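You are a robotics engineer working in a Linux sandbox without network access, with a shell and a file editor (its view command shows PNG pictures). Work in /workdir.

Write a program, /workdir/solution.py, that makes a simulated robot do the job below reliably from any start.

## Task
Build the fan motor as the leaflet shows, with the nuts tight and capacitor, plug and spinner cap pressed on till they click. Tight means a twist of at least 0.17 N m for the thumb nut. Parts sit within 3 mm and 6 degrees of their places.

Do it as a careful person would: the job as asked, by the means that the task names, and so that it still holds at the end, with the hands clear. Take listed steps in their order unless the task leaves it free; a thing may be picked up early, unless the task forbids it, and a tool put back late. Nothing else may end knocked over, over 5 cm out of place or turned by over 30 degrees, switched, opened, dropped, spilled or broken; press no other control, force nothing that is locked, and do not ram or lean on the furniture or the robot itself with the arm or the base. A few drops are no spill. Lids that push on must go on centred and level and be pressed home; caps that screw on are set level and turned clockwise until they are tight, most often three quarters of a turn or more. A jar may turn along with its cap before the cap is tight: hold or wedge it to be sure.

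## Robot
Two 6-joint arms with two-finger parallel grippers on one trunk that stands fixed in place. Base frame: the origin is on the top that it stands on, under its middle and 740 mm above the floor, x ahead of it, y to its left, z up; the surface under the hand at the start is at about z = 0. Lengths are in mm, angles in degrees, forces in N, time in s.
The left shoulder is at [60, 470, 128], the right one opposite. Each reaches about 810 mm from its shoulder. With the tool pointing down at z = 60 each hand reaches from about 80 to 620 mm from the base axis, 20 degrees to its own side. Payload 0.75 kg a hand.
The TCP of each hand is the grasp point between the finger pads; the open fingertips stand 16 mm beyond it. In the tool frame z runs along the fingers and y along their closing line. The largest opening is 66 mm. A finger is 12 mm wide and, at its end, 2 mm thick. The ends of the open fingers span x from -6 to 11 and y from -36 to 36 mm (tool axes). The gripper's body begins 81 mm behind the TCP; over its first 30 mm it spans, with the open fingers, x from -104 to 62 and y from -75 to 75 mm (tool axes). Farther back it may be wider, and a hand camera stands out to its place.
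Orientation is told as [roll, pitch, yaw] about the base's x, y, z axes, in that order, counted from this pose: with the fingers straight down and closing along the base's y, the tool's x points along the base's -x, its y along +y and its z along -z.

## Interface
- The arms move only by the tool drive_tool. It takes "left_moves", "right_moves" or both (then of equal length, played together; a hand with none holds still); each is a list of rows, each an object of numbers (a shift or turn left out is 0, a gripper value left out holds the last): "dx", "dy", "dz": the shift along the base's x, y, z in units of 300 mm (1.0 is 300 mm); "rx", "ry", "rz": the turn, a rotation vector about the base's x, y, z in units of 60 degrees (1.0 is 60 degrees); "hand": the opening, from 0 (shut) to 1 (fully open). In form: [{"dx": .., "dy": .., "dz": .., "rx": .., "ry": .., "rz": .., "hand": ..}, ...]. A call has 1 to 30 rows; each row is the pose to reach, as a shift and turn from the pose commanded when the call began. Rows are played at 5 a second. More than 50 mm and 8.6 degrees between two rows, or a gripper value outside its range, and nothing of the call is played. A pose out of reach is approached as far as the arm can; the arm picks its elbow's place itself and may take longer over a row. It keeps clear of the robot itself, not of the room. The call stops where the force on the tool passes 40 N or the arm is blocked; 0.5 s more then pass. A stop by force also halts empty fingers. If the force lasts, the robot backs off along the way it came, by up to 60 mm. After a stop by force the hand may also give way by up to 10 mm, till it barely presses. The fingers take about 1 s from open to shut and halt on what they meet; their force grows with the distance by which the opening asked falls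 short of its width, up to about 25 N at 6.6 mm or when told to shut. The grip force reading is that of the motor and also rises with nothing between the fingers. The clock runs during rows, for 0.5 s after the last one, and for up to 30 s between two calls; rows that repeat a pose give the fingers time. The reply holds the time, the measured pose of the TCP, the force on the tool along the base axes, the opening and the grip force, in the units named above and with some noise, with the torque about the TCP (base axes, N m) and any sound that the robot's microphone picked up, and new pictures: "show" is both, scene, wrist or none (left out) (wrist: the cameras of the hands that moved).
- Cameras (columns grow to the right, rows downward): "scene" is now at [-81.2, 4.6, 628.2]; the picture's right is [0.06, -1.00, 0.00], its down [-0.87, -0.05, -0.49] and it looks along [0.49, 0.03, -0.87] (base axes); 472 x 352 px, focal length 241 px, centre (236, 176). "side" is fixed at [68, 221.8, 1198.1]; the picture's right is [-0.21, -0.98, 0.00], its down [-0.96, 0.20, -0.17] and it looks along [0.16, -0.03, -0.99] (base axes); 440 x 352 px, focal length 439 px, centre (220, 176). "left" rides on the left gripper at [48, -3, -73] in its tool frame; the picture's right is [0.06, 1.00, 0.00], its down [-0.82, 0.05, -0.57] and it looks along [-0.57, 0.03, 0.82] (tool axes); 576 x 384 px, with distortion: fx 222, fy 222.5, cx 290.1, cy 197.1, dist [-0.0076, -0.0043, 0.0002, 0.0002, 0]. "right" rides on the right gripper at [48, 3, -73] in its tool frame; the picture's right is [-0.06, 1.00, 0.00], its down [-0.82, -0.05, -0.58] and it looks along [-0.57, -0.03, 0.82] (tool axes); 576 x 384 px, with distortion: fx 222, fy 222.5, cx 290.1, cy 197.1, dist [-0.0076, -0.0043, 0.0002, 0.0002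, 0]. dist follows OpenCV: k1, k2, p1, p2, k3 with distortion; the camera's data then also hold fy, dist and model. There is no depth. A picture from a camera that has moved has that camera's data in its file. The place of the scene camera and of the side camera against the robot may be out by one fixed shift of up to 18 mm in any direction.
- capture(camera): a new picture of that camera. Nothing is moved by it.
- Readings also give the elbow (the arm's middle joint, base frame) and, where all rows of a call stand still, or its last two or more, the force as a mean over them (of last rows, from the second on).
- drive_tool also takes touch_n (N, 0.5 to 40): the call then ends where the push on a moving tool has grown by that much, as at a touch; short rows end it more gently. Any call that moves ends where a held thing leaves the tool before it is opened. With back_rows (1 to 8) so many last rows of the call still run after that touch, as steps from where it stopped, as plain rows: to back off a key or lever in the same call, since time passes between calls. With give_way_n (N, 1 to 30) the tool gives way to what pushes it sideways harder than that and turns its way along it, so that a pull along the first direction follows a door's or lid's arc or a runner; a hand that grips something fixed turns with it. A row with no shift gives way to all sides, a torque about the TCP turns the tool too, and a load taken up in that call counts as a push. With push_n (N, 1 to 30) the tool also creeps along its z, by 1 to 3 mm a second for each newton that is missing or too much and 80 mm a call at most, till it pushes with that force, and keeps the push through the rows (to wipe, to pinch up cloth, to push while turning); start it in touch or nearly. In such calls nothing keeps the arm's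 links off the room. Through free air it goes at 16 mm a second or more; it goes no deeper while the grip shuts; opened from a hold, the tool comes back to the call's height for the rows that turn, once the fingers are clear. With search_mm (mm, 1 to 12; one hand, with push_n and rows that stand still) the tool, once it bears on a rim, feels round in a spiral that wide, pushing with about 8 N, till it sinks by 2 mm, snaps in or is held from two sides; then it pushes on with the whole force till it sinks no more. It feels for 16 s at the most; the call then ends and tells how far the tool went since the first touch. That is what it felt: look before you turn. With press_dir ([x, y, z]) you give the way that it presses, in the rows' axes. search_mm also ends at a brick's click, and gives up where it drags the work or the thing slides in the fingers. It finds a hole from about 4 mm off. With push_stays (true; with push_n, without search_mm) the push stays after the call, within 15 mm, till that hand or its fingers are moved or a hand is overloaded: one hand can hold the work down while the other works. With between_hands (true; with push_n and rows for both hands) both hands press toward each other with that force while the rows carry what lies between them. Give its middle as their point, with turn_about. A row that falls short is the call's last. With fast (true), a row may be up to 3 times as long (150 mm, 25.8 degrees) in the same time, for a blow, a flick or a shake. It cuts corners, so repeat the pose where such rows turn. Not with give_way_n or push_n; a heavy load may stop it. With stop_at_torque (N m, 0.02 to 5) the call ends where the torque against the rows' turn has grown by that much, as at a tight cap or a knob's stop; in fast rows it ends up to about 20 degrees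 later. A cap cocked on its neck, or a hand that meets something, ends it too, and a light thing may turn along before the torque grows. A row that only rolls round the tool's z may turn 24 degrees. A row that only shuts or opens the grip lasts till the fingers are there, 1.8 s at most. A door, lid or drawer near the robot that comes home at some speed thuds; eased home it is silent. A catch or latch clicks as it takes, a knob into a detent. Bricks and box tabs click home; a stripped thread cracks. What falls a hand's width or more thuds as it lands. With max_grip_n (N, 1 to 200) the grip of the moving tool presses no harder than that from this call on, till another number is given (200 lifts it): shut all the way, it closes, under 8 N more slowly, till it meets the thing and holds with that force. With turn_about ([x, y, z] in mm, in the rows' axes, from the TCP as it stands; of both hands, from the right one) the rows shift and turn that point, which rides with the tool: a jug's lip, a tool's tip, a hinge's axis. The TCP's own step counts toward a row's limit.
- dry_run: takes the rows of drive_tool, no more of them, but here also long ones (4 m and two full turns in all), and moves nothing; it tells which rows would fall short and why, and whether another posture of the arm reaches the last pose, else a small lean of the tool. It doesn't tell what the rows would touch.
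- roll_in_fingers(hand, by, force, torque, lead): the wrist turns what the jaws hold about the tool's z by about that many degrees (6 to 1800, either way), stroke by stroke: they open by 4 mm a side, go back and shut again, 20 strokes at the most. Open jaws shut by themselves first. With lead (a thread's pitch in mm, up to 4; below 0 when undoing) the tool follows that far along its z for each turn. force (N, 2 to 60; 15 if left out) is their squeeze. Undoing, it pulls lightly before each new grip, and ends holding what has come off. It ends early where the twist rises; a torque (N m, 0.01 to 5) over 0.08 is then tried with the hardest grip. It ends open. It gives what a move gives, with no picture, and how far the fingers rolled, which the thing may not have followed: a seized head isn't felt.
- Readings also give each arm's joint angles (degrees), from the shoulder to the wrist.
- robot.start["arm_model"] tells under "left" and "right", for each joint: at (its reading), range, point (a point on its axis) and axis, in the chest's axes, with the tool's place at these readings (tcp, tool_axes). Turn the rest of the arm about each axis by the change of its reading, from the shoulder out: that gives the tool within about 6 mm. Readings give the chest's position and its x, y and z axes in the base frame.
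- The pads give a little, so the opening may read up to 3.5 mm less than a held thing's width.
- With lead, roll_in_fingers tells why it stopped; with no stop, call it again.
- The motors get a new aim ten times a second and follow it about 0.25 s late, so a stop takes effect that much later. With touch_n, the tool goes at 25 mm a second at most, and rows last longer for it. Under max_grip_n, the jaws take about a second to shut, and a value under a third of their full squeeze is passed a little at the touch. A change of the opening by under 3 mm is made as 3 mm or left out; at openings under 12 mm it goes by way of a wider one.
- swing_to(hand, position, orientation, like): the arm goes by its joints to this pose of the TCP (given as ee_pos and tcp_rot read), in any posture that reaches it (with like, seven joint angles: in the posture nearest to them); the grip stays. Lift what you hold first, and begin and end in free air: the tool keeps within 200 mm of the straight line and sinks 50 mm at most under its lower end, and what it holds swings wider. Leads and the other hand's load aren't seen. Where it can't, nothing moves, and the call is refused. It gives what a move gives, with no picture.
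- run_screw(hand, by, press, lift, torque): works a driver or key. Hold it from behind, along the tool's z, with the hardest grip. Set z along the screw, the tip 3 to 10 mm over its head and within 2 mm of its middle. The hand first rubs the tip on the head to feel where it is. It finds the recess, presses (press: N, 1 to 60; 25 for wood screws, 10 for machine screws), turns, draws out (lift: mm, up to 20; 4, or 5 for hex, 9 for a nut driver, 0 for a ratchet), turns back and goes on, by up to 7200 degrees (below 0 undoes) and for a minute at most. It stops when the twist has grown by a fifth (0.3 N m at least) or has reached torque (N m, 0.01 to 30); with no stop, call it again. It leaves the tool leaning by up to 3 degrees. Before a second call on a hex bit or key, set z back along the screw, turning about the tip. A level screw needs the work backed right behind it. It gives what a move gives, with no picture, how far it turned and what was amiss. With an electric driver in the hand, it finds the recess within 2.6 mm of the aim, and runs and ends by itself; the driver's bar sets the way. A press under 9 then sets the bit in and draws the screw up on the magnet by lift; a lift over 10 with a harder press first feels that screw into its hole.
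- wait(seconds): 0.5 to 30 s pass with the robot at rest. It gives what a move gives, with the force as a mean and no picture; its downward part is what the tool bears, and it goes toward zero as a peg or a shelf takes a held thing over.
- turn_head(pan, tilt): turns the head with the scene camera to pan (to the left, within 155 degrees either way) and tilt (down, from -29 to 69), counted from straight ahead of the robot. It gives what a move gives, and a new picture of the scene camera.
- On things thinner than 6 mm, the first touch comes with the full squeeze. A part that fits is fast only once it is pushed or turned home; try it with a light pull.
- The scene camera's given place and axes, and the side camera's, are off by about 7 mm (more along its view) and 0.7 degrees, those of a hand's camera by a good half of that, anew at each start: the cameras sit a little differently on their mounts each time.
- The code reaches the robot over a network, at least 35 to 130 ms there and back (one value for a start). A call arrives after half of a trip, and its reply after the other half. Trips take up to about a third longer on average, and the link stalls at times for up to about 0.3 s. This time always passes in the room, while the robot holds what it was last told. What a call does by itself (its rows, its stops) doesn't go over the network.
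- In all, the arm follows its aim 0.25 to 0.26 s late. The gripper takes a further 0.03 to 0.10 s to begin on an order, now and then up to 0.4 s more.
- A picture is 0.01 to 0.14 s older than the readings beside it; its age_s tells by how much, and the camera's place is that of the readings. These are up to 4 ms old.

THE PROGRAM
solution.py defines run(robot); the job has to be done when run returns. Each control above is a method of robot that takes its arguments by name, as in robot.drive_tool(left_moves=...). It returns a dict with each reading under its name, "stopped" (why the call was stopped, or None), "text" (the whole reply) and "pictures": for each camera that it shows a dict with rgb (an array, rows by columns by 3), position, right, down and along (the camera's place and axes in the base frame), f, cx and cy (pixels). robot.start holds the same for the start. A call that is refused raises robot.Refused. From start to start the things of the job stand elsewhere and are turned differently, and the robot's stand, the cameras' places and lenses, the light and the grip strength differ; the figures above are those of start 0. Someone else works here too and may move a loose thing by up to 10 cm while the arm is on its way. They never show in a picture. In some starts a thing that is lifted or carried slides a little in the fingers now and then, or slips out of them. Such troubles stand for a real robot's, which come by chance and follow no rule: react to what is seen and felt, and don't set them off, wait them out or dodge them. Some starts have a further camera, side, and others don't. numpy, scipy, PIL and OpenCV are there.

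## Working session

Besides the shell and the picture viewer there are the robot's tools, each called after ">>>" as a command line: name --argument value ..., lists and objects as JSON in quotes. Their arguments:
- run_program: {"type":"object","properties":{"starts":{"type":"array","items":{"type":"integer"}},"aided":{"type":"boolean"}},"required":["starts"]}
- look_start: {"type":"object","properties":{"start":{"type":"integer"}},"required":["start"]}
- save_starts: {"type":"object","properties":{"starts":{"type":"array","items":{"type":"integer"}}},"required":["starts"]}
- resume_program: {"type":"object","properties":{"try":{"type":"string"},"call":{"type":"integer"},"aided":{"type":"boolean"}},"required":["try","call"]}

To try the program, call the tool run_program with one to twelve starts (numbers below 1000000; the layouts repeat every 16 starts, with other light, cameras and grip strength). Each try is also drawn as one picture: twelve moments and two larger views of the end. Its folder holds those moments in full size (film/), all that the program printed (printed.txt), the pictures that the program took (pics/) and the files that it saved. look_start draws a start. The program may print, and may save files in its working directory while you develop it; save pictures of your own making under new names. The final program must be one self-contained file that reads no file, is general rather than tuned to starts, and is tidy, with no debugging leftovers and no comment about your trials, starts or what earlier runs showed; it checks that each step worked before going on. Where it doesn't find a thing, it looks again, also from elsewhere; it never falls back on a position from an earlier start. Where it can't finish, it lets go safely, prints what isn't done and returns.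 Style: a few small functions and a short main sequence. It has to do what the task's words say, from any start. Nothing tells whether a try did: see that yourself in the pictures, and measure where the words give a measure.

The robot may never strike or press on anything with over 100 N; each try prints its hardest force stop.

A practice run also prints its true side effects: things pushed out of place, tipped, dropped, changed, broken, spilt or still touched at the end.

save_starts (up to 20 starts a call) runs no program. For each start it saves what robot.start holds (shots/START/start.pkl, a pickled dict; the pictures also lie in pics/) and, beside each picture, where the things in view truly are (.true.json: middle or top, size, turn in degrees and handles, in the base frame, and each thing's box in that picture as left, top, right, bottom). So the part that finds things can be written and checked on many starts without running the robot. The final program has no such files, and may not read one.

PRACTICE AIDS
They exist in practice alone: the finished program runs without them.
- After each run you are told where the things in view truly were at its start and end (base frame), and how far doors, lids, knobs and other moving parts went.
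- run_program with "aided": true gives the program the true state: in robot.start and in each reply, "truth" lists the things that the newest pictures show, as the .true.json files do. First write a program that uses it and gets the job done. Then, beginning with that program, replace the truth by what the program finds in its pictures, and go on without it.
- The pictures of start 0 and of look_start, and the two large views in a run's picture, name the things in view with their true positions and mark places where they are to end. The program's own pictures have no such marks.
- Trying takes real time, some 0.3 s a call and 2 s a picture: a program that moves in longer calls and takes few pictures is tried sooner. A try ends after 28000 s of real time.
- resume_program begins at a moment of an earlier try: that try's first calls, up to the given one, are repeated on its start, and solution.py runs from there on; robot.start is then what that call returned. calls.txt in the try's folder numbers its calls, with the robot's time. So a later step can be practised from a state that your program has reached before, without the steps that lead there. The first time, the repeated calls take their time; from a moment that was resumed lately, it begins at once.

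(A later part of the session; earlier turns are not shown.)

>>> run_program --starts '[16,17,20,21,22,24,25,26,29,30]' --aided true

```text
start 16: the program ran to its end; ended at 1551 s after 752 calls; force stops 0; side effects: none; picture: runs/014_start16/film.png
truly, at the start (base frame, mm): motor bearing middle [335.0, -163.0, 17.0], turned -141.0 degrees; stator yoke middle [187.0, 283.0, 13.0], turned 146.0 degrees; red wound pole middle [444.0, 149.0, 26.0], turned -32.0 degrees; yellow wound pole middle [318.0, -324.0, 26.0], turned -176.0 degrees; red wound pole middle [172.0, -84.0, 26.0], turned -23.0 degrees; yellow wound pole middle [159.0, 16.0, 26.0], turned 40.0 degrees; rotor middle [487.0, -215.0, 71.0], turned 118.0 degrees; brass spacer middle [252.0, 72.0, 17.0], turned 73.0 degrees; motor bearing middle [415.0, 72.0, 5.0], turned 11.0 degrees; front end shield middle [401.0, 283.0, 19.0], turned 63.0 degrees; drive collar middle [480.0, -298.0, 5.0], turned -21.0 degrees; fan impeller middle [407.0, 558.0, 13.0], turned 11.0 degrees; thumb nut middle [171.0, 77.0, 8.0], turned 36.0 degrees; thumb nut middle [249.0, 137.0, 18.0], turned 157.0 degrees; thumb nut middle [138.0, 135.0, 8.0], turned -25.0 degrees; thumb nut middle [203.0, 134.0, 8.0], turned 96.0 degrees
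truly, at the end (base frame, mm): motor bearing middle [335.0, -163.0, 17.0], turned -141.0 degrees; stator yoke middle [318.0, 130.0, 53.0], turned -180.0 degrees; red wound pole middle [444.0, 149.0, 26.0], turned -32.0 degrees; yellow wound pole middle [318.0, -324.0, 26.0], turned -176.0 degrees; red wound pole middle [318.0, 163.0, 54.0], turned 90.0 degrees; yellow wound pole middle [350.0, 131.0, 54.0], turned 0.0 degrees; rotor middle [487.0, -215.0, 71.0], turned 118.0 degrees; brass spacer middle [252.0, 72.0, 17.0], turned 73.0 degrees; motor bearing middle [415.0, 72.0, 5.0], turned 11.0 degrees; front end shield middle [401.0, 283.0, 19.0], turned 63.0 degrees; drive collar middle [480.0, -298.0, 5.0], turned -21.0 degrees; fan impeller middle [407.0, 558.0, 13.0], turned 11.0 degrees; thumb nut middle [171.0, 77.0, 8.0], turned 36.0 degrees; thumb nut middle [249.0, 137.0, 18.0], turned 157.0 degrees; thumb nut middle [138.0, 135.0, 8.0], turned -25.0 degrees; thumb nut middle [203.0, 134.0, 8.0], turned 96.0 degrees
calls 752 cpu 91

start 17: the program ran to its end; ended at 1592 s after 662 calls; force stops 0; side effects: none; picture: runs/014_start17/film.png
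truly, at the start (base frame, mm): motor bearing middle [453.0, 52.0, 5.0], turned -93.0 degrees; stator yoke middle [159.0, 297.0, 13.0], turned -92.0 degrees; red wound pole middle [313.0, -189.0, 38.0], turned -152.0 degrees; yellow wound pole middle [450.0, -309.0, 26.0], turned 37.0 degrees; red wound pole middle [240.0, -20.0, 38.0], turned 100.0 degrees; yellow wound pole middle [162.0, -23.0, 26.0], turned 40.0 degrees; rotor middle [280.0, -322.0, 71.0], turned 124.0 degrees; brass spacer middle [381.0, -109.0, 19.0], turned 175.0 degrees; motor bearing middle [407.0, 155.0, 10.0], turned -31.0 degrees; front end shield middle [401.0, 288.0, 19.0], turned 72.0 degrees; drive collar middle [332.0, 17.0, 5.0], turned -173.0 degrees; fan impeller middle [341.0, 508.0, 13.0], turned -12.0 degrees; thumb nut middle [463.0, -95.0, 8.0], turned 78.0 degrees; thumb nut middle [160.0, 125.0, 8.0], turned 56.0 degrees; thumb nut middle [186.0, -175.0, 8.0], turned -20.0 degrees; thumb nut middle [163.0, -247.0, 8.0], turned -37.0 degrees
truly, at the end (base frame, mm): motor bearing middle [453.0, 52.0, 5.0], turned -93.0 degrees; stator yoke middle [159.0, 297.0, 13.0], turned -92.0 degrees; red wound pole middle [313.0, -189.0, 38.0], turned -152.0 degrees; yellow wound pole middle [450.0, -309.0, 26.0], turned 37.0 degrees; red wound pole middle [240.0, -20.0, 38.0], turned 100.0 degrees; yellow wound pole middle [162.0, -23.0, 26.0], turned 40.0 degrees; rotor middle [320.0, 67.0, 70.0], turned -174.0 degrees; brass spacer middle [381.0, -109.0, 19.0], turned 175.0 degrees; motor bearing middle [318.0, 131.0, 29.0], turned 120.0 degrees; front end shield middle [401.0, 288.0, 19.0], turned 72.0 degrees; drive collar middle [332.0, 17.0, 5.0], turned -173.0 degrees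; fan impeller middle [341.0, 508.0, 13.0], turned -12.0 degrees; thumb nut middle [463.0, -95.0, 8.0], turned 78.0 degrees; thumb nut middle [160.0, 125.0, 8.0], turned 56.0 degrees; thumb nut middle [186.0, -175.0, 8.0], turned -20.0 degrees; thumb nut middle [163.0, -247.0, 8.0], turned -37.0 degrees
calls 662 cpu 95

start 20: the program ran to its end; ended at 1322 s after 487 calls; force stops 1, the hardest at 45 N; side effects: fan bearing is still touched; picture: runs/014_start20/film.png
truly, at the start (base frame, mm): motor bearing middle [532.0, -167.0, 5.0], turned 129.0 degrees; stator yoke middle [163.0, 317.0, 13.0], turned -167.0 degrees; red wound pole middle [178.0, 141.0, 26.0], turned -4.0 degrees; yellow wound pole middle [162.0, -34.0, 26.0], turned 94.0 degrees; red wound pole middle [476.0, -192.0, 26.0], turned 172.0 degrees; yellow wound pole middle [302.0, -155.0, 38.0], turned 4.0 degrees; rotor middle [328.0, -276.0, 71.0], turned 48.0 degrees; brass spacer middle [302.0, -57.0, 19.0], turned 149.0 degrees; motor bearing middle [235.0, 204.0, 11.0], turned 101.0 degrees; front end shield middle [338.0, 385.0, 19.0], turned -112.0 degrees; drive collar middle [107.0, 157.0, 5.0], turned -46.0 degrees; fan impeller middle [349.0, 593.0, 13.0], turned -109.0 degrees; thumb nut middle [408.0, 274.0, 8.0], turned -13.0 degrees; thumb nut middle [179.0, -201.0, 11.0], turned -86.0 degrees; thumb nut middle [450.0, -20.0, 8.0], turned 58.0 degrees; thumb nut middle [427.0, -120.0, 20.0], turned -131.0 degrees
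truly, at the end (base frame, mm): motor bearing middle [532.0, -167.0, 5.0], turned 129.0 degrees; stator yoke middle [163.0, 317.0, 13.0], turned -167.0 degrees; red wound pole middle [178.0, 141.0, 26.0], turned -4.0 degrees; yellow wound pole middle [162.0, -34.0, 26.0], turned 94.0 degrees; red wound pole middle [476.0, -192.0, 26.0], turned 172.0 degrees; yellow wound pole middle [302.0, -155.0, 38.0], turned 4.0 degrees; rotor middle [328.0, -276.0, 71.0], turned 48.0 degrees; brass spacer middle [302.0, -57.0, 19.0], turned 149.0 degrees; motor bearing middle [316.0, 182.0, 38.0], turned 165.0 degrees; front end shield middle [338.0, 385.0, 19.0], turned -112.0 degrees; drive collar middle [107.0, 157.0, 5.0], turned -46.0 degrees; fan impeller middle [349.0, 593.0, 13.0], turned -109.0 degrees; thumb nut middle [408.0, 274.0, 8.0], turned -13.0 degrees; thumb nut middle [179.0, -201.0, 11.0], turned -86.0 degrees; thumb nut middle [450.0, -20.0, 8.0], turned 58.0 degrees; thumb nut middle [427.0, -120.0, 20.0], turned -131.0 degrees
calls 487 cpu 108

start 21: the program ran to its end; ended at 984 s after 377 calls; force stops 0; side effects: none; picture: runs/014_start21/film.png
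truly, at the start (base frame, mm): motor bearing middle [389.0, 261.0, 15.0], turned 169.0 degrees; stator yoke middle [122.0, 252.0, 13.0], turned -79.0 degrees; red wound pole middle [179.0, 148.0, 26.0], turned 102.0 degrees; yellow wound pole middle [457.0, -164.0, 26.0], turned 45.0 degrees; red wound pole middle [378.0, -203.0, 26.0], turned 93.0 degrees; yellow wound pole middle [308.0, -194.0, 26.0], turned -80.0 degrees; rotor middle [424.0, 39.0, 83.0], turned 104.0 degrees; brass spacer middle [429.0, 119.0, 7.0], turned 102.0 degrees; motor bearing middle [319.0, 81.0, 17.0], turned 66.0 degrees; front end shield middle [334.0, 429.0, 19.0], turned -87.0 degrees; drive collar middle [211.0, 110.0, 11.0], turned -176.0 degrees; fan impeller middle [332.0, 623.0, 13.0], turned -93.0 degrees; thumb nut middle [143.0, 24.0, 8.0], turned 54.0 degrees; thumb nut middle [286.0, -94.0, 20.0], turned -45.0 degrees; thumb nut middle [138.0, -64.0, 8.0], turned -2.0 degrees; thumb nut middle [447.0, -105.0, 8.0], turned -11.0 degrees
truly, at the end (base frame, mm): motor bearing middle [389.0, 261.0, 15.0], turned 169.0 degrees; stator yoke middle [318.0, 230.0, 53.0], turned -91.0 degrees; red wound pole middle [179.0, 148.0, 26.0], turned 102.0 degrees; yellow wound pole middle [457.0, -164.0, 26.0], turned 45.0 degrees; red wound pole middle [378.0, -203.0, 26.0], turned 93.0 degrees; yellow wound pole middle [308.0, -194.0, 26.0], turned -80.0 degrees; rotor middle [424.0, 39.0, 83.0], turned 104.0 degrees; brass spacer middle [429.0, 119.0, 7.0], turned 102.0 degrees; motor bearing middle [319.0, 81.0, 17.0], turned 66.0 degrees; front end shield middle [362.0, 110.0, 40.0], turned 104.0 degrees; drive collar middle [211.0, 110.0, 11.0], turned -176.0 degrees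; fan impeller middle [332.0, 623.0, 13.0], turned -93.0 degrees; thumb nut middle [143.0, 24.0, 8.0], turned 54.0 degrees; thumb nut middle [286.0, -94.0, 20.0], turned -45.0 degrees; thumb nut middle [360.0, 272.0, 104.0], turned -20.0 degrees; thumb nut middle [447.0, -105.0, 8.0], turned -11.0 degrees
calls 377 cpu 71

start 22: the program ran to its end; ended at 1657 s after 689 calls; force stops 2, the hardest at 48 N; side effects: none; picture: runs/014_start22/film.png
truly, at the start (base frame, mm): motor bearing middle [226.0, 159.0, 5.0], turned 136.0 degrees; stator yoke middle [236.0, 325.0, 13.0], turned -143.0 degrees; red wound pole middle [501.0, -124.0, 26.0], turned -40.0 degrees; yellow wound pole middle [390.0, 31.0, 26.0], turned 53.0 degrees; red wound pole middle [357.0, -204.0, 38.0], turned -100.0 degrees; yellow wound pole middle [258.0, -93.0, 38.0], turned 3.0 degrees; rotor middle [426.0, -319.0, 71.0], turned -75.0 degrees; brass spacer middle [456.0, -150.0, 7.0], turned -79.0 degrees; motor bearing middle [411.0, 212.0, 5.0], turned 179.0 degrees; front end shield middle [386.0, 341.0, 19.0], turned -80.0 degrees; drive collar middle [81.0, -157.0, 5.0], turned 119.0 degrees; fan impeller middle [357.0, 550.0, 13.0], turned -16.0 degrees; thumb nut middle [377.0, -97.0, 20.0], turned 114.0 degrees; thumb nut middle [161.0, -37.0, 8.0], turned 101.0 degrees; thumb nut middle [281.0, -282.0, 20.0], turned 119.0 degrees; thumb nut middle [424.0, 99.0, 8.0], turned 45.0 degrees
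truly, at the end (base frame, mm): motor bearing middle [220.0, 151.0, 5.0], turned -121.0 degrees; stator yoke middle [236.0, 325.0, 13.0], turned -143.0 degrees; red wound pole middle [501.0, -124.0, 26.0], turned -40.0 degrees; yellow wound pole middle [390.0, 31.0, 26.0], turned 53.0 degrees; red wound pole middle [357.0, -204.0, 38.0], turned -100.0 degrees; yellow wound pole middle [258.0, -93.0, 38.0], turned 3.0 degrees; rotor middle [330.0, 84.0, 82.0], turned 2.0 degrees; brass spacer middle [456.0, -150.0, 7.0], turned -79.0 degrees; motor bearing middle [411.0, 212.0, 5.0], turned 179.0 degrees; front end shield middle [386.0, 341.0, 19.0], turned -80.0 degrees; drive collar middle [333.0, 67.0, 103.0], turned -1.0 degrees; fan impeller middle [334.0, 167.0, 58.0], turned 102.0 degrees; thumb nut middle [377.0, -97.0, 20.0], turned 114.0 degrees; thumb nut middle [161.0, -37.0, 8.0], turned 101.0 degrees; thumb nut middle [281.0, -282.0, 20.0], turned 119.0 degrees; thumb nut middle [424.0, 99.0, 8.0], turned 45.0 degrees
calls 689 cpu 116

start 24: the program ran to its end; ended at 1492 s after 584 calls; force stops 2, the hardest at 47 N; side effects: none; picture: runs/014_start24/film.png
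truly, at the start (base frame, mm): motor bearing middle [446.0, 87.0, 10.0], turned -175.0 degrees; stator yoke middle [246.0, 366.0, 13.0], turned -73.0 degrees; red wound pole middle [194.0, -51.0, 26.0], turned 128.0 degrees; yellow wound pole middle [187.0, -136.0, 26.0], turned 69.0 degrees; red wound pole middle [191.0, 23.0, 26.0], turned 133.0 degrees; yellow wound pole middle [539.0, -125.0, 14.0], turned -109.0 degrees; rotor middle [483.0, -155.0, 83.0], turned 174.0 degrees; brass spacer middle [512.0, 153.0, 7.0], turned -156.0 degrees; motor bearing middle [259.0, 156.0, 5.0], turned 22.0 degrees; front end shield middle [397.0, 374.0, 19.0], turned -116.0 degrees; drive collar middle [203.0, 169.0, 5.0], turned -25.0 degrees; fan impeller middle [309.0, 621.0, 13.0], turned -116.0 degrees; thumb nut middle [340.0, -62.0, 20.0], turned 50.0 degrees; thumb nut middle [330.0, -265.0, 8.0], turned 147.0 degrees; thumb nut middle [388.0, -247.0, 8.0], turned 1.0 degrees; thumb nut middle [416.0, 23.0, 20.0], turned -55.0 degrees
truly, at the end (base frame, mm): motor bearing middle [446.0, 87.0, 10.0], turned -175.0 degrees; stator yoke middle [369.0, 179.0, 53.0], turned 0.0 degrees; red wound pole middle [110.0, -18.0, 26.0], turned 132.0 degrees; yellow wound pole middle [187.0, -136.0, 26.0], turned 69.0 degrees; red wound pole middle [191.0, 23.0, 26.0], turned 133.0 degrees; yellow wound pole middle [539.0, -125.0, 14.0], turned -109.0 degrees; rotor middle [483.0, -155.0, 83.0], turned 174.0 degrees; brass spacer middle [512.0, 153.0, 7.0], turned -156.0 degrees; motor bearing middle [259.0, 156.0, 5.0], turned 22.0 degrees; front end shield middle [333.0, 162.0, 103.0], turned 142.0 degrees; drive collar middle [203.0, 169.0, 5.0], turned -25.0 degrees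; fan impeller middle [309.0, 621.0, 13.0], turned -116.0 degrees; thumb nut middle [504.0, 187.0, 8.0], turned 125.0 degrees; thumb nut middle [330.0, -265.0, 8.0], turned 147.0 degrees; thumb nut middle [388.0, -247.0, 8.0], turned 1.0 degrees; thumb nut middle [410.0, 222.0, 110.0], turned -69.0 degrees
calls 584 cpu 133

start 25: the program ran to its end; ended at 1422 s after 708 calls; force stops 0; side effects: none; picture: runs/014_start25/film.png
truly, at the start (base frame, mm): motor bearing middle [136.0, 124.0, 5.0], turned -156.0 degrees; stator yoke middle [231.0, 319.0, 13.0], turned -96.0 degrees; red wound pole middle [175.0, -20.0, 38.0], turned 104.0 degrees; yellow wound pole middle [148.0, 75.0, 26.0], turned -1.0 degrees; red wound pole middle [411.0, 169.0, 26.0], turned 40.0 degrees; yellow wound pole middle [107.0, -286.0, 14.0], turned -112.0 degrees; rotor middle [98.0, -164.0, 71.0], turned 27.0 degrees; brass spacer middle [256.0, 101.0, 17.0], turned 51.0 degrees; motor bearing middle [206.0, 105.0, 5.0], turned 8.0 degrees; front end shield middle [371.0, 311.0, 19.0], turned -78.0 degrees; drive collar middle [453.0, -239.0, 5.0], turned -58.0 degrees; fan impeller middle [265.0, 537.0, 13.0], turned -118.0 degrees; thumb nut middle [491.0, -138.0, 8.0], turned 125.0 degrees; thumb nut middle [291.0, -89.0, 20.0], turned 122.0 degrees; thumb nut middle [357.0, -336.0, 8.0], turned -167.0 degrees; thumb nut middle [343.0, -235.0, 20.0], turned 152.0 degrees
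truly, at the end (base frame, mm): motor bearing middle [136.0, 124.0, 5.0], turned -156.0 degrees; stator yoke middle [317.0, 131.0, 53.0], turned 180.0 degrees; red wound pole middle [318.0, 163.0, 54.0], turned 90.0 degrees; yellow wound pole middle [350.0, 131.0, 54.0], turned 0.0 degrees; red wound pole middle [411.0, 169.0, 26.0], turned 40.0 degrees; yellow wound pole middle [107.0, -286.0, 14.0], turned -112.0 degrees; rotor middle [98.0, -164.0, 71.0], turned 27.0 degrees; brass spacer middle [256.0, 101.0, 17.0], turned 51.0 degrees; motor bearing middle [206.0, 105.0, 5.0], turned 8.0 degrees; front end shield middle [371.0, 311.0, 19.0], turned -78.0 degrees; drive collar middle [453.0, -239.0, 5.0], turned -58.0 degrees; fan impeller middle [265.0, 537.0, 13.0], turned -118.0 degrees; thumb nut middle [491.0, -138.0, 8.0], turned 125.0 degrees; thumb nut middle [291.0, -89.0, 20.0], turned 122.0 degrees; thumb nut middle [357.0, -336.0, 8.0], turned -167.0 degrees; thumb nut middle [343.0, -235.0, 20.0], turned 152.0 degrees
calls 708 cpu 83

start 26: the program ran to its end; ended at 1559 s after 651 calls; force stops 0; side effects: none; picture: runs/014_start26/film.png
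truly, at the start (base frame, mm): motor bearing middle [358.0, 267.0, 5.0], turned 146.0 degrees; stator yoke middle [149.0, 260.0, 13.0], turned -101.0 degrees; red wound pole middle [234.0, 38.0, 26.0], turned 25.0 degrees; yellow wound pole middle [449.0, -80.0, 26.0], turned -39.0 degrees; red wound pole middle [413.0, 61.0, 26.0], turned -106.0 degrees; yellow wound pole middle [459.0, -270.0, 26.0], turned 87.0 degrees; rotor middle [360.0, -300.0, 71.0], turned -77.0 degrees; brass spacer middle [287.0, -173.0, 19.0], turned -22.0 degrees; motor bearing middle [574.0, -226.0, 5.0], turned 80.0 degrees; front end shield middle [315.0, 374.0, 19.0], turned 176.0 degrees; drive collar middle [116.0, 77.0, 5.0], turned 173.0 degrees; fan impeller middle [288.0, 594.0, 13.0], turned 3.0 degrees; thumb nut middle [374.0, -210.0, 20.0], turned 83.0 degrees; thumb nut middle [172.0, -150.0, 11.0], turned -94.0 degrees; thumb nut middle [341.0, -145.0, 20.0], turned -68.0 degrees; thumb nut middle [201.0, 126.0, 8.0], turned -152.0 degrees
truly, at the end (base frame, mm): motor bearing middle [403.0, 277.0, 5.0], turned 47.0 degrees; stator yoke middle [318.0, 130.0, 53.0], turned -90.0 degrees; red wound pole middle [234.0, 38.0, 26.0], turned 25.0 degrees; yellow wound pole middle [449.0, -80.0, 26.0], turned -39.0 degrees; red wound pole middle [319.0, 163.0, 54.0], turned 90.0 degrees; yellow wound pole middle [459.0, -270.0, 26.0], turned 87.0 degrees; rotor middle [360.0, -300.0, 71.0], turned -77.0 degrees; brass spacer middle [287.0, -173.0, 19.0], turned -22.0 degrees; motor bearing middle [574.0, -226.0, 5.0], turned 80.0 degrees; front end shield middle [315.0, 374.0, 19.0], turned 176.0 degrees; drive collar middle [116.0, 77.0, 5.0], turned 173.0 degrees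; fan impeller middle [288.0, 594.0, 13.0], turned 3.0 degrees; thumb nut middle [374.0, -210.0, 20.0], turned 83.0 degrees; thumb nut middle [172.0, -150.0, 11.0], turned -94.0 degrees; thumb nut middle [341.0, -145.0, 20.0], turned -68.0 degrees; thumb nut middle [201.0, 126.0, 8.0], turned -152.0 degrees
calls 651 cpu 88

start 29: the program ran to its end; ended at 1437 s after 538 calls; force stops 1, the hardest at 40 N; side effects: none; picture: runs/014_start29/film.png
truly, at the start (base frame, mm): motor bearing middle [262.0, -206.0, 17.0], turned 76.0 degrees; stator yoke middle [123.0, 304.0, 13.0], turned -92.0 degrees; red wound pole middle [137.0, -22.0, 26.0], turned -89.0 degrees; yellow wound pole middle [435.0, -95.0, 38.0], turned -32.0 degrees; red wound pole middle [346.0, -181.0, 38.0], turned 93.0 degrees; yellow wound pole middle [342.0, -8.0, 38.0], turned -93.0 degrees; rotor middle [493.0, -267.0, 71.0], turned 34.0 degrees; brass spacer middle [367.0, -235.0, 19.0], turned 38.0 degrees; motor bearing middle [190.0, 130.0, 5.0], turned 53.0 degrees; front end shield middle [403.0, 333.0, 19.0], turned 86.0 degrees; drive collar middle [97.0, -163.0, 5.0], turned 113.0 degrees; fan impeller middle [481.0, 534.0, 13.0], turned 94.0 degrees; thumb nut middle [461.0, 122.0, 8.0], turned 25.0 degrees; thumb nut middle [166.0, -70.0, 8.0], turned -82.0 degrees; thumb nut middle [233.0, -292.0, 8.0], turned 10.0 degrees; thumb nut middle [286.0, -296.0, 8.0], turned 171.0 degrees
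truly, at the end (base frame, mm): motor bearing middle [262.0, -206.0, 17.0], turned 76.0 degrees; stator yoke middle [123.0, 304.0, 13.0], turned -92.0 degrees; red wound pole middle [137.0, -22.0, 26.0], turned -89.0 degrees; yellow wound pole middle [435.0, -95.0, 38.0], turned -32.0 degrees; red wound pole middle [346.0, -181.0, 38.0], turned 93.0 degrees; yellow wound pole middle [342.0, -8.0, 38.0], turned -93.0 degrees; rotor middle [493.0, -267.0, 71.0], turned 34.0 degrees; brass spacer middle [367.0, -235.0, 19.0], turned 38.0 degrees; motor bearing middle [190.0, 130.0, 5.0], turned 53.0 degrees; front end shield middle [403.0, 333.0, 19.0], turned 86.0 degrees; drive collar middle [97.0, -163.0, 5.0], turned 113.0 degrees; fan impeller middle [481.0, 534.0, 13.0], turned 94.0 degrees; thumb nut middle [461.0, 122.0, 8.0], turned 25.0 degrees; thumb nut middle [166.0, -70.0, 8.0], turned -82.0 degrees; thumb nut middle [233.0, -292.0, 8.0], turned 10.0 degrees; thumb nut middle [286.0, -296.0, 8.0], turned 171.0 degrees
calls 538 cpu 120

start 30: the program ran to its end; ended at 1528 s after 742 calls; force stops 0; side effects: none; picture: runs/014_start30/film.png
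truly, at the start (base frame, mm): motor bearing middle [242.0, -313.0, 12.0], turned -45.0 degrees; stator yoke middle [181.0, 287.0, 13.0], turned -152.0 degrees; red wound pole middle [147.0, -104.0, 14.0], turned -169.0 degrees; yellow wound pole middle [522.0, -279.0, 26.0], turned -33.0 degrees; red wound pole middle [203.0, -36.0, 14.0], turned -64.0 degrees; yellow wound pole middle [402.0, -56.0, 38.0], turned 155.0 degrees; rotor middle [370.0, -376.0, 71.0], turned 93.0 degrees; brass spacer middle [184.0, 59.0, 7.0], turned -173.0 degrees; motor bearing middle [255.0, 20.0, 5.0], turned -163.0 degrees; front end shield middle [486.0, 333.0, 19.0], turned 81.0 degrees; drive collar middle [392.0, -161.0, 17.0], turned -172.0 degrees; fan impeller middle [296.0, 492.0, 13.0], turned -6.0 degrees; thumb nut middle [203.0, -236.0, 8.0], turned 97.0 degrees; thumb nut middle [196.0, -175.0, 8.0], turned -93.0 degrees; thumb nut middle [182.0, 107.0, 8.0], turned 134.0 degrees; thumb nut middle [318.0, -58.0, 20.0], turned -156.0 degrees
truly, at the end (base frame, mm): motor bearing middle [267.0, 92.0, 5.0], turned -39.0 degrees; stator yoke middle [181.0, 287.0, 13.0], turned -152.0 degrees; red wound pole middle [147.0, -104.0, 14.0], turned -169.0 degrees; yellow wound pole middle [522.0, -279.0, 26.0], turned -33.0 degrees; red wound pole middle [203.0, -36.0, 14.0], turned -64.0 degrees; yellow wound pole middle [402.0, -56.0, 38.0], turned 155.0 degrees; rotor middle [428.0, 68.0, 44.0], turned -95.0 degrees; brass spacer middle [368.0, 50.0, 33.0], turned -22.0 degrees; motor bearing middle [345.0, 92.0, 31.0], turned -133.0 degrees; front end shield middle [539.0, 364.0, 19.0], turned 83.0 degrees; drive collar middle [392.0, -161.0, 17.0], turned -172.0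 degrees; fan impeller middle [365.0, 110.0, 77.0], turned -151.0 degrees; thumb nut middle [203.0, -236.0, 8.0], turned 97.0 degrees; thumb nut middle [196.0, -175.0, 8.0], turned -93.0 degrees; thumb nut middle [182.0, 107.0, 8.0], turned 134.0 degrees; thumb nut middle [318.0, -58.0, 20.0], turned -156.0 degrees
calls 742 cpu 91
```

```bash
cd /workdir; cp -r src src_old5; for s in 17 26 22; do echo == $s; grep 'STEP\|TRIAL\|MISHAP\|UNFIN\|CRASH\|RESULT\|INVENT' runs/014_start$s/dev.txt | sed 's/  */ /g; s/TRIAL //; s/\[\([0-9]*\) [0-9]*s\]/\1/' | cut -c1-150 | head -38; done
```

```text
== 17
73 INVENTORY 19 missing []
73 STEP 0 bearing cpu 46
89 bearing S2 off 0.5 -1.9 F (1.2 -1.1|-1.0 f6) (1.2 -0.3|-2.6 f7) -> (1.0 -0.3|-2.7 f0) 19s
103 bearing P3 off 2.8 0.4 T (2.9 0.3|-0.7 f-1) (2.2 1.1|-1.0 f-0) (-0.9 -2.9|-1.8 f11) -> (-1.2 -2.2|-1.3 f-1) 15s
116 bearing P7 off 2.7 2.1 F (2.5 3.0|-1.5 f4) (2.2 2.8|-2.0 f0) (0.3 2.1|-2.2 f6) -> (0.3 2.1|-2.3 f0) 15s
127 bearing R3 off -0.6 1.9 T (-1.9 2.7|-0.4 f-1) (-0.7 1.3|-1.6 f17) (-3.0 1.1|-1.7 f20) -> (-2.5 1.6|-1.6 f-0) 15s
139 bearing S2 off 2.6 1.0 T (0.1 1.1|-0.2 f-1) (0.8 4.5|-1.6 f2) -> (0.6 4.4|-1.6 f2) 20s
152 bearing P3 off -3.4 0.4 T (-3.0 1.6|-0.3 f-1) (-5.4 2.8|-0.9 f1) (-4.9 -3.1|-0.6 f7) -> (-5.7 -0.7|0.7 f-1) 15s
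164 bearing P7 off -1.4 1.4 T (-1.0 2.4|-0.4 f-1) (-3.7 2.3|-1.2 f14) (-4.5 1.1|-1.5 f14) -> (-5.2 1.7|0.4 f-0) 16s
177 bearing R3 off -1.2 -2.5 T (-1.8 -1.1|-0.4 f-1) (-1.2 -5.4|-2.1 f19) (-2.1 -7.3|-2.6 f14) -> (-2.0 -8.8|-2.7 f-1) 15s
184 bearing S2 off 3.4 0.2 T (-0.1 -1.0|4.0 f1) (-1.9 5.6|-1.2 f8) -> (-2.0 4.8|-1.9 f3) 13s
196 bearing P3 off -2.0 0.3 T (-1.1 0.8|0.9 f-1) (-3.0 2.7|0.9 f1) (-2.6 -4.8|-0.5 f9) -> (-4.3 -4.9|-0.8 f-2) 15s
203 bearing P7 off 2.1 1.9 T (-0.3 -0.9|6.6 f-2) (-2.0 3.0|0.4 f6) -> (-3.6 4.0|2.0 f-2) 9s
210 bearing R3 off -1.0 -3.3 T (7.0 -1.6|27.8 f-1) (-2.5 -4.6|16.9 f1) -> (-3.8 -2.4|1.6 f-1) 9s
220 bearing S2 off -1.8 0.9 T (-3.0 1.5|2.7 f-0) (-8.9 4.8|-0.5 f0) -> (-8.6 5.0|-1.2 f1) 20s
234 bearing P3 off -2.1 1.8 T (-2.5 3.6|0.2 f-1) (-4.3 4.7|0.2 f2) (-4.8 -3.5|0.2 f8) -> (-5.5 -2.7|1.8 f-1) 15s
245 bearing P7 off -0.9 3.3 T (-1.3 3.9|1.0 f-1) (-2.0 4.9|-1.3 f2) -> (-2.7 5.9|-1.1 f-2) 8s
252 bearing R3 off -1.0 -1.7 T (-2.2 -3.5|4.3 f-1) (-2.4 -3.6|-0.1 f6) -> (-2.5 -3.5|-0.1 f1) 8s
262 MISHAP the bearing would not go in
284 bearing S2 off 1.5 -1.3 F (2.4 -1.5|-2.0 f8) (-1.5 -0.4|-4.5 f14) -> (-1.2 -0.6|-4.4 f0) 19s
296 bearing P3 off 1.6 2.3 T (1.3 2.2|-1.3 f-2) (-1.3 0.7|-2.0 f7) (0.1 4.1|-2.2 f12) -> (0.1 4.8|1.0 f-1) 15s
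309 bearing P7 off -1.7 2.9 T (-1.4 3.6|-1.4 f-0) (-0.9 3.5|-2.1 f7) (-4.6 3.0|-2.6 f2) -> (-6.2 4.2|-1.8 f0) 15s
322 bearing R3 off 2.0 0.1 T (1.6 1.5|-1.5 f-1) (3.1 -1.9|-1.7 f19) (2.1 0.2|-1.8 f16) -> (1.8 1.3|-1.6 f-1) 15s
332 bearing S2 off -0.1 2.8 T (-1.0 4.4|-1.6 f-0) (0.9 2.8|-1.8 f12) -> (1.0 2.8|-1.8 f3) 19s
342 bearing P3 off -1.8 -2.9 T (-2.0 -2.7|-0.3 f-0) (-3.2 -6.5|-1.6 f7) (-3.6 1.5|-1.9 f8) -> (-3.6 1.9|1.3 f-1) 15s
355 bearing P7 off 1.9 -0.7 T (1.7 0.5|0.1 f-2) (1.0 -2.2|-0.8 f16) (-3.8 3.2|-2.0 f15) -> (-2.6 3.5|0.4 f-0) 15s
368 bearing R3 off 1.9 -2.1 T (0.5 -2.4|-0.6 f-0) (2.1 -5.3|-2.1 f14) (0.8 -6.8|-2.9 f17) -> (0.4 -6.7|-2.7 f2) 15s
380 MISHAP the bearing would not go in
403 bearing S2 off -1.1 1.6 T (-2.3 3.3|-1.2 f-0) (0.8 0.6|-4.4 f-1) -> (2.9 -2.8|-1.7 f-0) 15s
413 bearing P3 off 2.2 1.7 T (2.0 3.8|-1.7 f-2) (0.6 0.3|-4.1 f-3) -> (0.5 0.3|-4.2 f-2) 9s
424 bearing P7 off 0.2 3.4 T (-0.9 4.2|-0.5 f0) (0.4 1.0|-4.2 f-1) -> (0.1 0.8|-3.8 f-3) 8s
433 bearing R3 off -1.2 1.6 T (-1.7 2.9|-1.7 f-0) (1.0 -0.9|-4.1 f13) -> (1.3 -1.0|-4.0 f-0) 9s
446 RESULT bearing True tight q 0.76 [ 0.17 -0.27 -0.58 0.51 1.08 0.11] free q 0.90 [ 1.38 -0.34 -2.63 0.55 -0.96 0.59] TRUE [-5.5 -3.4 0.4] tilt 0
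446 STEP 6 rotor cpu 81
489 rotor S2 off 0.6 -1.9 T (0.9 -0.5|0.3 f-3) (2.2 -0.2|-8.1 f2) -> (4.0 -3.1|-5.8 f-3) 10s
509 rotor P3 off 1.6 2.3 T (1.0 3.8|0.3 f-3) (-0.4 3.7|0.1 f3) (-1.3 3.9|-0.5 f1) -> (-0.5 3.1|-0.8 f-1) 15s
527 rotor P7 off 3.0 -1.6 T (2.9 -0.9|-0.1 f-2) (2.3 0.2|-0.9 f5) (2.2 -1.4|-1.8 f6) -> (2.9 -2.0|-2.9 f-6) 15s
543 rotor -- off -1.4 1.5 F (-1.8 2.7|-7.8 f-5) -> (-1.0 2.8|-10.4 f-2) 2s
== 26
77 INVENTORY 19 missing []
77 STEP 0 bearing cpu 47
96 bearing S2 off 1.5 1.4 F (1.5 1.7|-1.1 f7) (0.1 0.2|-3.8 f5) -> (0.1 0.4|-3.8 f2) 19s
108 bearing P3 off 2.8 -0.1 T (1.3 1.3|-1.8 f-1) (1.3 1.0|-1.6 f3) (1.6 3.2|-1.4 f5) -> (1.1 2.6|-0.9 f-1) 15s
121 bearing P7 off 2.4 -2.4 T (3.4 -0.1|0.5 f-1) (5.1 -3.1|-0.9 f6) (-2.9 -0.2|-2.6 f0) -> (-2.7 0.0|-2.6 f-1) 15s
133 bearing R3 off 1.4 1.4 T (0.8 1.8|1.0 f-0) (4.9 -1.8|-1.4 f14) -> (3.9 -0.5|-0.5 f-2) 8s
144 bearing S2 off -1.7 -2.2 T (-1.1 -2.5|2.5 f-1) (-4.5 -1.7|-1.4 f10) -> (-4.5 -1.0|-1.4 f2) 20s
151 bearing P3 off 0.4 -3.4 T (2.3 -0.5|5.1 f0) (-3.0 -0.2|1.0 f9) -> (-3.4 0.9|1.4 f-2) 9s
158 bearing P7 off -1.1 1.7 T (-0.5 0.4|18.9 f-0) (-1.2 2.8|0.4 f-0) -> (-2.6 4.5|0.9 f-1) 9s
168 bearing R3 off -0.5 2.8 T (-1.6 2.7|2.5 f-0) (-1.5 2.7|0.4 f18) -> (-1.7 2.9|0.4 f1) 8s
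181 bearing S2 off -0.2 3.4 F (1.0 4.9|-0.9 f7) (0.9 1.4|-2.6 f8) -> (0.9 0.9|-2.5 f-0) 19s
192 bearing P3 off 0.6 1.9 T (0.7 3.1|0.1 f-0) (-2.0 2.3|-1.6 f4) (-0.8 4.1|-0.8 f-0) -> (-1.1 4.8|-0.6 f-0) 15s
205 bearing P7 off 1.9 -2.0 T (3.1 0.4|-0.2 f-0) (3.9 -0.7|-1.1 f2) (4.7 1.5|-1.0 f9) -> (4.7 1.6|-3.6 f-1) 15s
217 bearing R3 off -1.9 2.8 F (-2.1 3.7|-2.4 f5) (-4.6 2.3|-3.4 f4) (-5.2 5.2|-4.8 f8) -> (-5.0 5.2|-4.8 f3) 15s
229 bearing S2 off -1.8 0.8 F (-3.8 5.1|-1.4 f7) (-4.9 3.8|-4.2 f7) -> (-5.5 5.1|-3.9 f-1) 19s
241 bearing P3 off 2.7 0.8 T (2.1 0.3|3.0 f-0) (4.7 1.5|-0.5 f4) -> (4.9 1.3|-1.5 f-2) 8s
254 bearing P7 off -1.0 3.3 T (-1.3 3.2|4.5 f-1) (-0.2 6.0|3.1 f13) (-4.9 1.2|-0.4 f0) -> (-5.6 2.3|-0.2 f-1) 15s
265 bearing R3 off -1.8 -0.8 T (-0.8 -2.2|2.4 f1) (-0.0 -2.9|2.8 f16) (0.1 -1.8|2.6 f20) -> (-1.3 -0.4|2.9 f1) 15s
279 MISHAP the bearing would not go in
304 bearing S2 off -0.7 -1.9 T (-2.9 -0.4|-1.6 f-1) (0.0 -1.3|-5.5 f2) -> (0.3 -1.2|-5.7 f4) 8s
315 bearing P3 off 0.8 2.7 F (1.2 2.5|-1.0 f6) (0.7 -0.8|-4.7 f3) -> (0.7 -0.9|-5.0 f4) 9s
326 bearing P7 off -3.3 -0.7 T (-3.5 -0.4|-1.8 f0) (0.3 -1.3|-5.2 f18) -> (0.5 -1.3|-4.7 f-1) 9s
338 bearing R3 off -2.0 -0.3 T (-3.2 1.2|-0.8 f-1) (0.5 -1.2|-3.6 f12) -> (-0.0 -0.9|-3.5 f-2) 9s
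349 bearing S2 off 0.3 2.8 T (-0.4 3.1|-0.9 f-1) (-0.4 2.6|-2.1 f5) -> (0.1 1.9|-2.9 f2) 20s
362 bearing P3 off -0.3 -3.4 T (-0.8 -4.2|-1.5 f1) (-2.6 -6.2|-2.1 f5) (-2.1 3.2|-1.9 f-0) -> (-1.7 2.9|-1.9 f0) 15s
375 bearing P7 off -1.1 1.7 T (-3.1 2.0|-0.6 f-1) (-2.2 -0.5|-2.1 f10) (-0.6 5.7|-1.2 f4) -> (-1.6 7.2|-1.3 f-0) 15s
388 bearing R3 off -1.5 -2.4 T (-1.9 -2.5|-0.2 f-1) (-0.3 -4.2|-1.1 f17) (1.5 -6.2|-1.1 f11) -> (3.3 -6.9|-1.4 f0) 15s
398 MISHAP the bearing would not go in
422 bearing S2 off 1.2 1.6 T (0.7 3.7|-1.7 f-0) (0.2 -0.6|-4.2 f5) -> (0.4 -0.9|-4.6 f1) 20s
435 bearing P3 off 0.9 2.7 F (-0.3 2.7|-1.5 f4) (0.9 -0.9|-2.8 f1) (-1.2 5.0|-2.5 f10) -> (-0.6 4.1|-3.1 f4) 15s
448 bearing P7 off 3.3 -0.7 F (2.4 -0.4|-1.1 f5) (5.3 -2.8|-1.6 f4) (0.2 1.0|-0.8 f15) -> (-1.1 2.4|-1.1 f-1) 15s
461 bearing R3 off 1.7 1.1 T (3.3 2.8|-1.0 f-1) (5.6 -3.6|-1.7 f14) (5.4 -5.4|-2.7 f12) -> (5.2 -5.6|-2.5 f-1) 15s
470 MISHAP the bearing would not go in
470 STEP 1 stator yoke cpu 77
497 RESULT stator yoke True tight q 0.55 [-0.41 -0.15 0.35 0.24 0.15 0.34] free q 0.56 [-0.39 -0.14 0.4 0.24 0.1 0.36] TRUE [-2.8 4.3 -0.1] tilt 0
497 STEP 2 red pole cpu 82
523 pole -- off 0.1 2.0 F (0.6 1.9|-5.8 f1) -> (0.7 1.5|-13.3 f-1) 2s
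539 pole -- off 2.6 1.1 F (1.0 1.0|-3.2 f2) -> (0.5 1.3|-10.3 f1) 2s
== 22
71 INVENTORY 19 missing []
71 STEP 0 bearing cpu 54
87 bearing S2 off -0.8 -1.8 T (-1.8 -0.9|-0.5 f-1) (-1.1 -0.7|-3.4 f6) -> (-1.1 -0.7|-3.4 f2) 20s
97 bearing P3 off 0.5 -2.8 T (-1.8 -1.7|-0.4 f-2) (-0.9 -1.1|-1.9 f1) (-1.7 0.4|-1.2 f-0) -> (-0.5 -1.0|-1.6 f1) 15s
110 bearing P7 off -2.4 2.4 F (-1.4 2.7|-2.3 f7) (0.2 2.2|-3.0 f3) (-4.4 5.5|-3.4 f6) -> (-4.5 6.1|-3.5 f0) 15s
123 bearing R3 off -0.8 1.8 F (-1.2 0.6|-1.0 f5) (1.6 0.9|-1.1 f4) (-0.5 4.7|-3.4 f3) -> (0.3 4.7|-3.2 f6) 16s
135 bearing S2 off 2.6 -1.0 T (0.2 -0.8|-0.0 f-1) (3.3 -5.0|-3.2 f8) -> (2.8 -5.1|-3.2 f3) 20s
147 bearing P3 off -1.0 3.2 T (5.0 3.2|4.9 f-1) (3.0 5.1|-3.4 f8) -> (3.3 4.7|-3.9 f0) 9s
154 bearing P7 off -0.2 -2.0 T (3.9 -1.4|13.3 f-2) (2.7 -5.2|-2.2 f-2) -> (3.9 -6.3|-2.6 f8) 9s
161 bearing R3 off -2.8 0.5 T (5.5 5.2|22.1 f-1) (2.7 4.5|11.9 f2) -> (3.9 4.7|-1.9 f0) 10s
168 bearing S2 off 3.1 -1.4 T (4.9 -0.9|15.3 f-3) (6.8 -9.0|-1.4 f15) -> (7.8 -9.9|-1.6 f1) 21s
175 bearing P3 off -1.8 0.8 T (6.2 4.7|13.3 f-3) (4.7 -0.1|2.0 f-2) -> (4.5 -0.1|2.0 f2) 9s
182 bearing P7 off -2.7 -0.7 T (3.9 -0.9|11.9 f-2) (3.2 -4.9|-1.5 f7) -> (4.1 -5.0|-1.5 f3) 9s
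189 bearing R3 off -1.2 3.2 T (6.1 5.6|17.3 f-2) (3.8 3.2|11.1 f0) -> (5.3 2.3|1.7 f0) 10s
200 MISHAP the bearing would not go in
202 MISHAP the hand met something on its way
232 bearing S2 off 1.6 -1.3 T (1.3 -0.7|-0.3 f-1) (0.0 -1.2|-5.7 f6) -> (-0.1 -0.5|-4.6 f-1) 20s
246 bearing P3 off -2.7 0.8 T (-2.8 0.9|-1.6 f-0) (-3.7 3.1|-2.7 f5) (-5.5 3.0|-3.1 f7) -> (-4.4 2.2|-3.5 f-1) 15s
258 bearing P7 off 2.8 1.9 F (3.6 2.0|-2.0 f8) (5.6 2.9|-2.7 f16) (5.2 5.8|-2.8 f-1) -> (5.1 6.6|-3.1 f-2) 15s
269 bearing R3 off 1.3 -1.5 T (0.1 0.5|-0.3 f-1) (4.7 -3.0|-0.6 f15) (6.2 -2.4|-2.7 f10) -> (6.0 0.3|-2.5 f-2) 15s
280 bearing S2 off 0.1 -2.8 T (-0.6 -1.4|3.0 f-0) (-2.4 1.4|0.1 f11) -> (-3.7 3.0|0.5 f-1) 20s
293 bearing P3 off 1.1 3.2 T (1.5 1.4|1.7 f-1) (-0.1 6.3|2.5 f-1) (-1.4 4.5|1.1 f15) -> (-2.6 4.2|1.7 f-1) 16s
309 MISHAP the bearing would not go in
309 STEP 6 rotor cpu 82
364 rotor -- off 1.9 0.6 F (0.5 2.4|-5.7 f-4) -> (-1.9 1.6|-12.5 f-3) 2s
382 rotor -- off 2.3 1.7 F (2.2 2.7|-5.8 f-4) -> (0.1 4.4|-12.4 f-3) 2s
400 rotor -- off 0.2 -3.4 F (-1.1 -3.0|-4.4 f-2) -> (-2.5 -1.9|-12.1 f-2) 2s
418 rotor -- off -2.0 0.3 F (-2.7 -1.2|-3.7 f-4) -> (-2.3 -1.9|-11.0 f-3) 2s
437 RESULT rotor True tight q 0.54 [-0.65 2.16 -0.08 -0.04 -0.31 -0.03] free q 0.54 [ 0.16 -0.77 3.36 -2.21 -0.93 -0.07] TRUE [-2.9 4.7 -0.1] tilt 0
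437 STEP 16 drive collar cpu 95
456 collar -- off 0.9 1.8 F (1.6 1.0|-5.5 f0) -> (1.7 -0.4|-10.7 f1) 2s
467 collar P7 off 1.6 -2.3 F (2.0 -3.6|-0.6 f6) (7.4 -7.2|-1.8 f15) (0.7 -2.2|-3.9 f14) -> (2.5 -4.1|-4.0 f20) 16s
479 collar R3 off -2.2 -2.6 F (-2.1 -2.5|-1.8 f6) (-2.7 -2.9|-5.5 f1) -> (-1.3 -3.9|-8.6 f3) 9s
490 collar -- off -1.3 1.5 F (-1.4 1.5|-6.5 f-0) -> (-1.3 1.9|-11.6 f2) 2s
502 collar S2 off 0.0 -2.8 T (0.8 -3.9|-0.5 f2) (-0.2 -2.6|-48.2 f-1) -> (0.6 -4.9|-8.2 f-3) 13s
513 collar -- off 1.0 -3.2 F (0.3 -4.3|-6.8 f1) -> (0.9 -5.6|-9.9 f1) 2s
524 collar -- off 1.6 -1.2 F (1.3 -2.3|-7.6 f-1) -> (1.4 -3.4|-11.2 f1) 2s
536 collar P3 off 0.4 2.8 F (0.9 1.3|-0.8 f4) (1.4 0.1|-0.5 f3) (2.7 0.5|-0.9 f11) -> (5.4 -3.2|-1.4 f4) 16s
```

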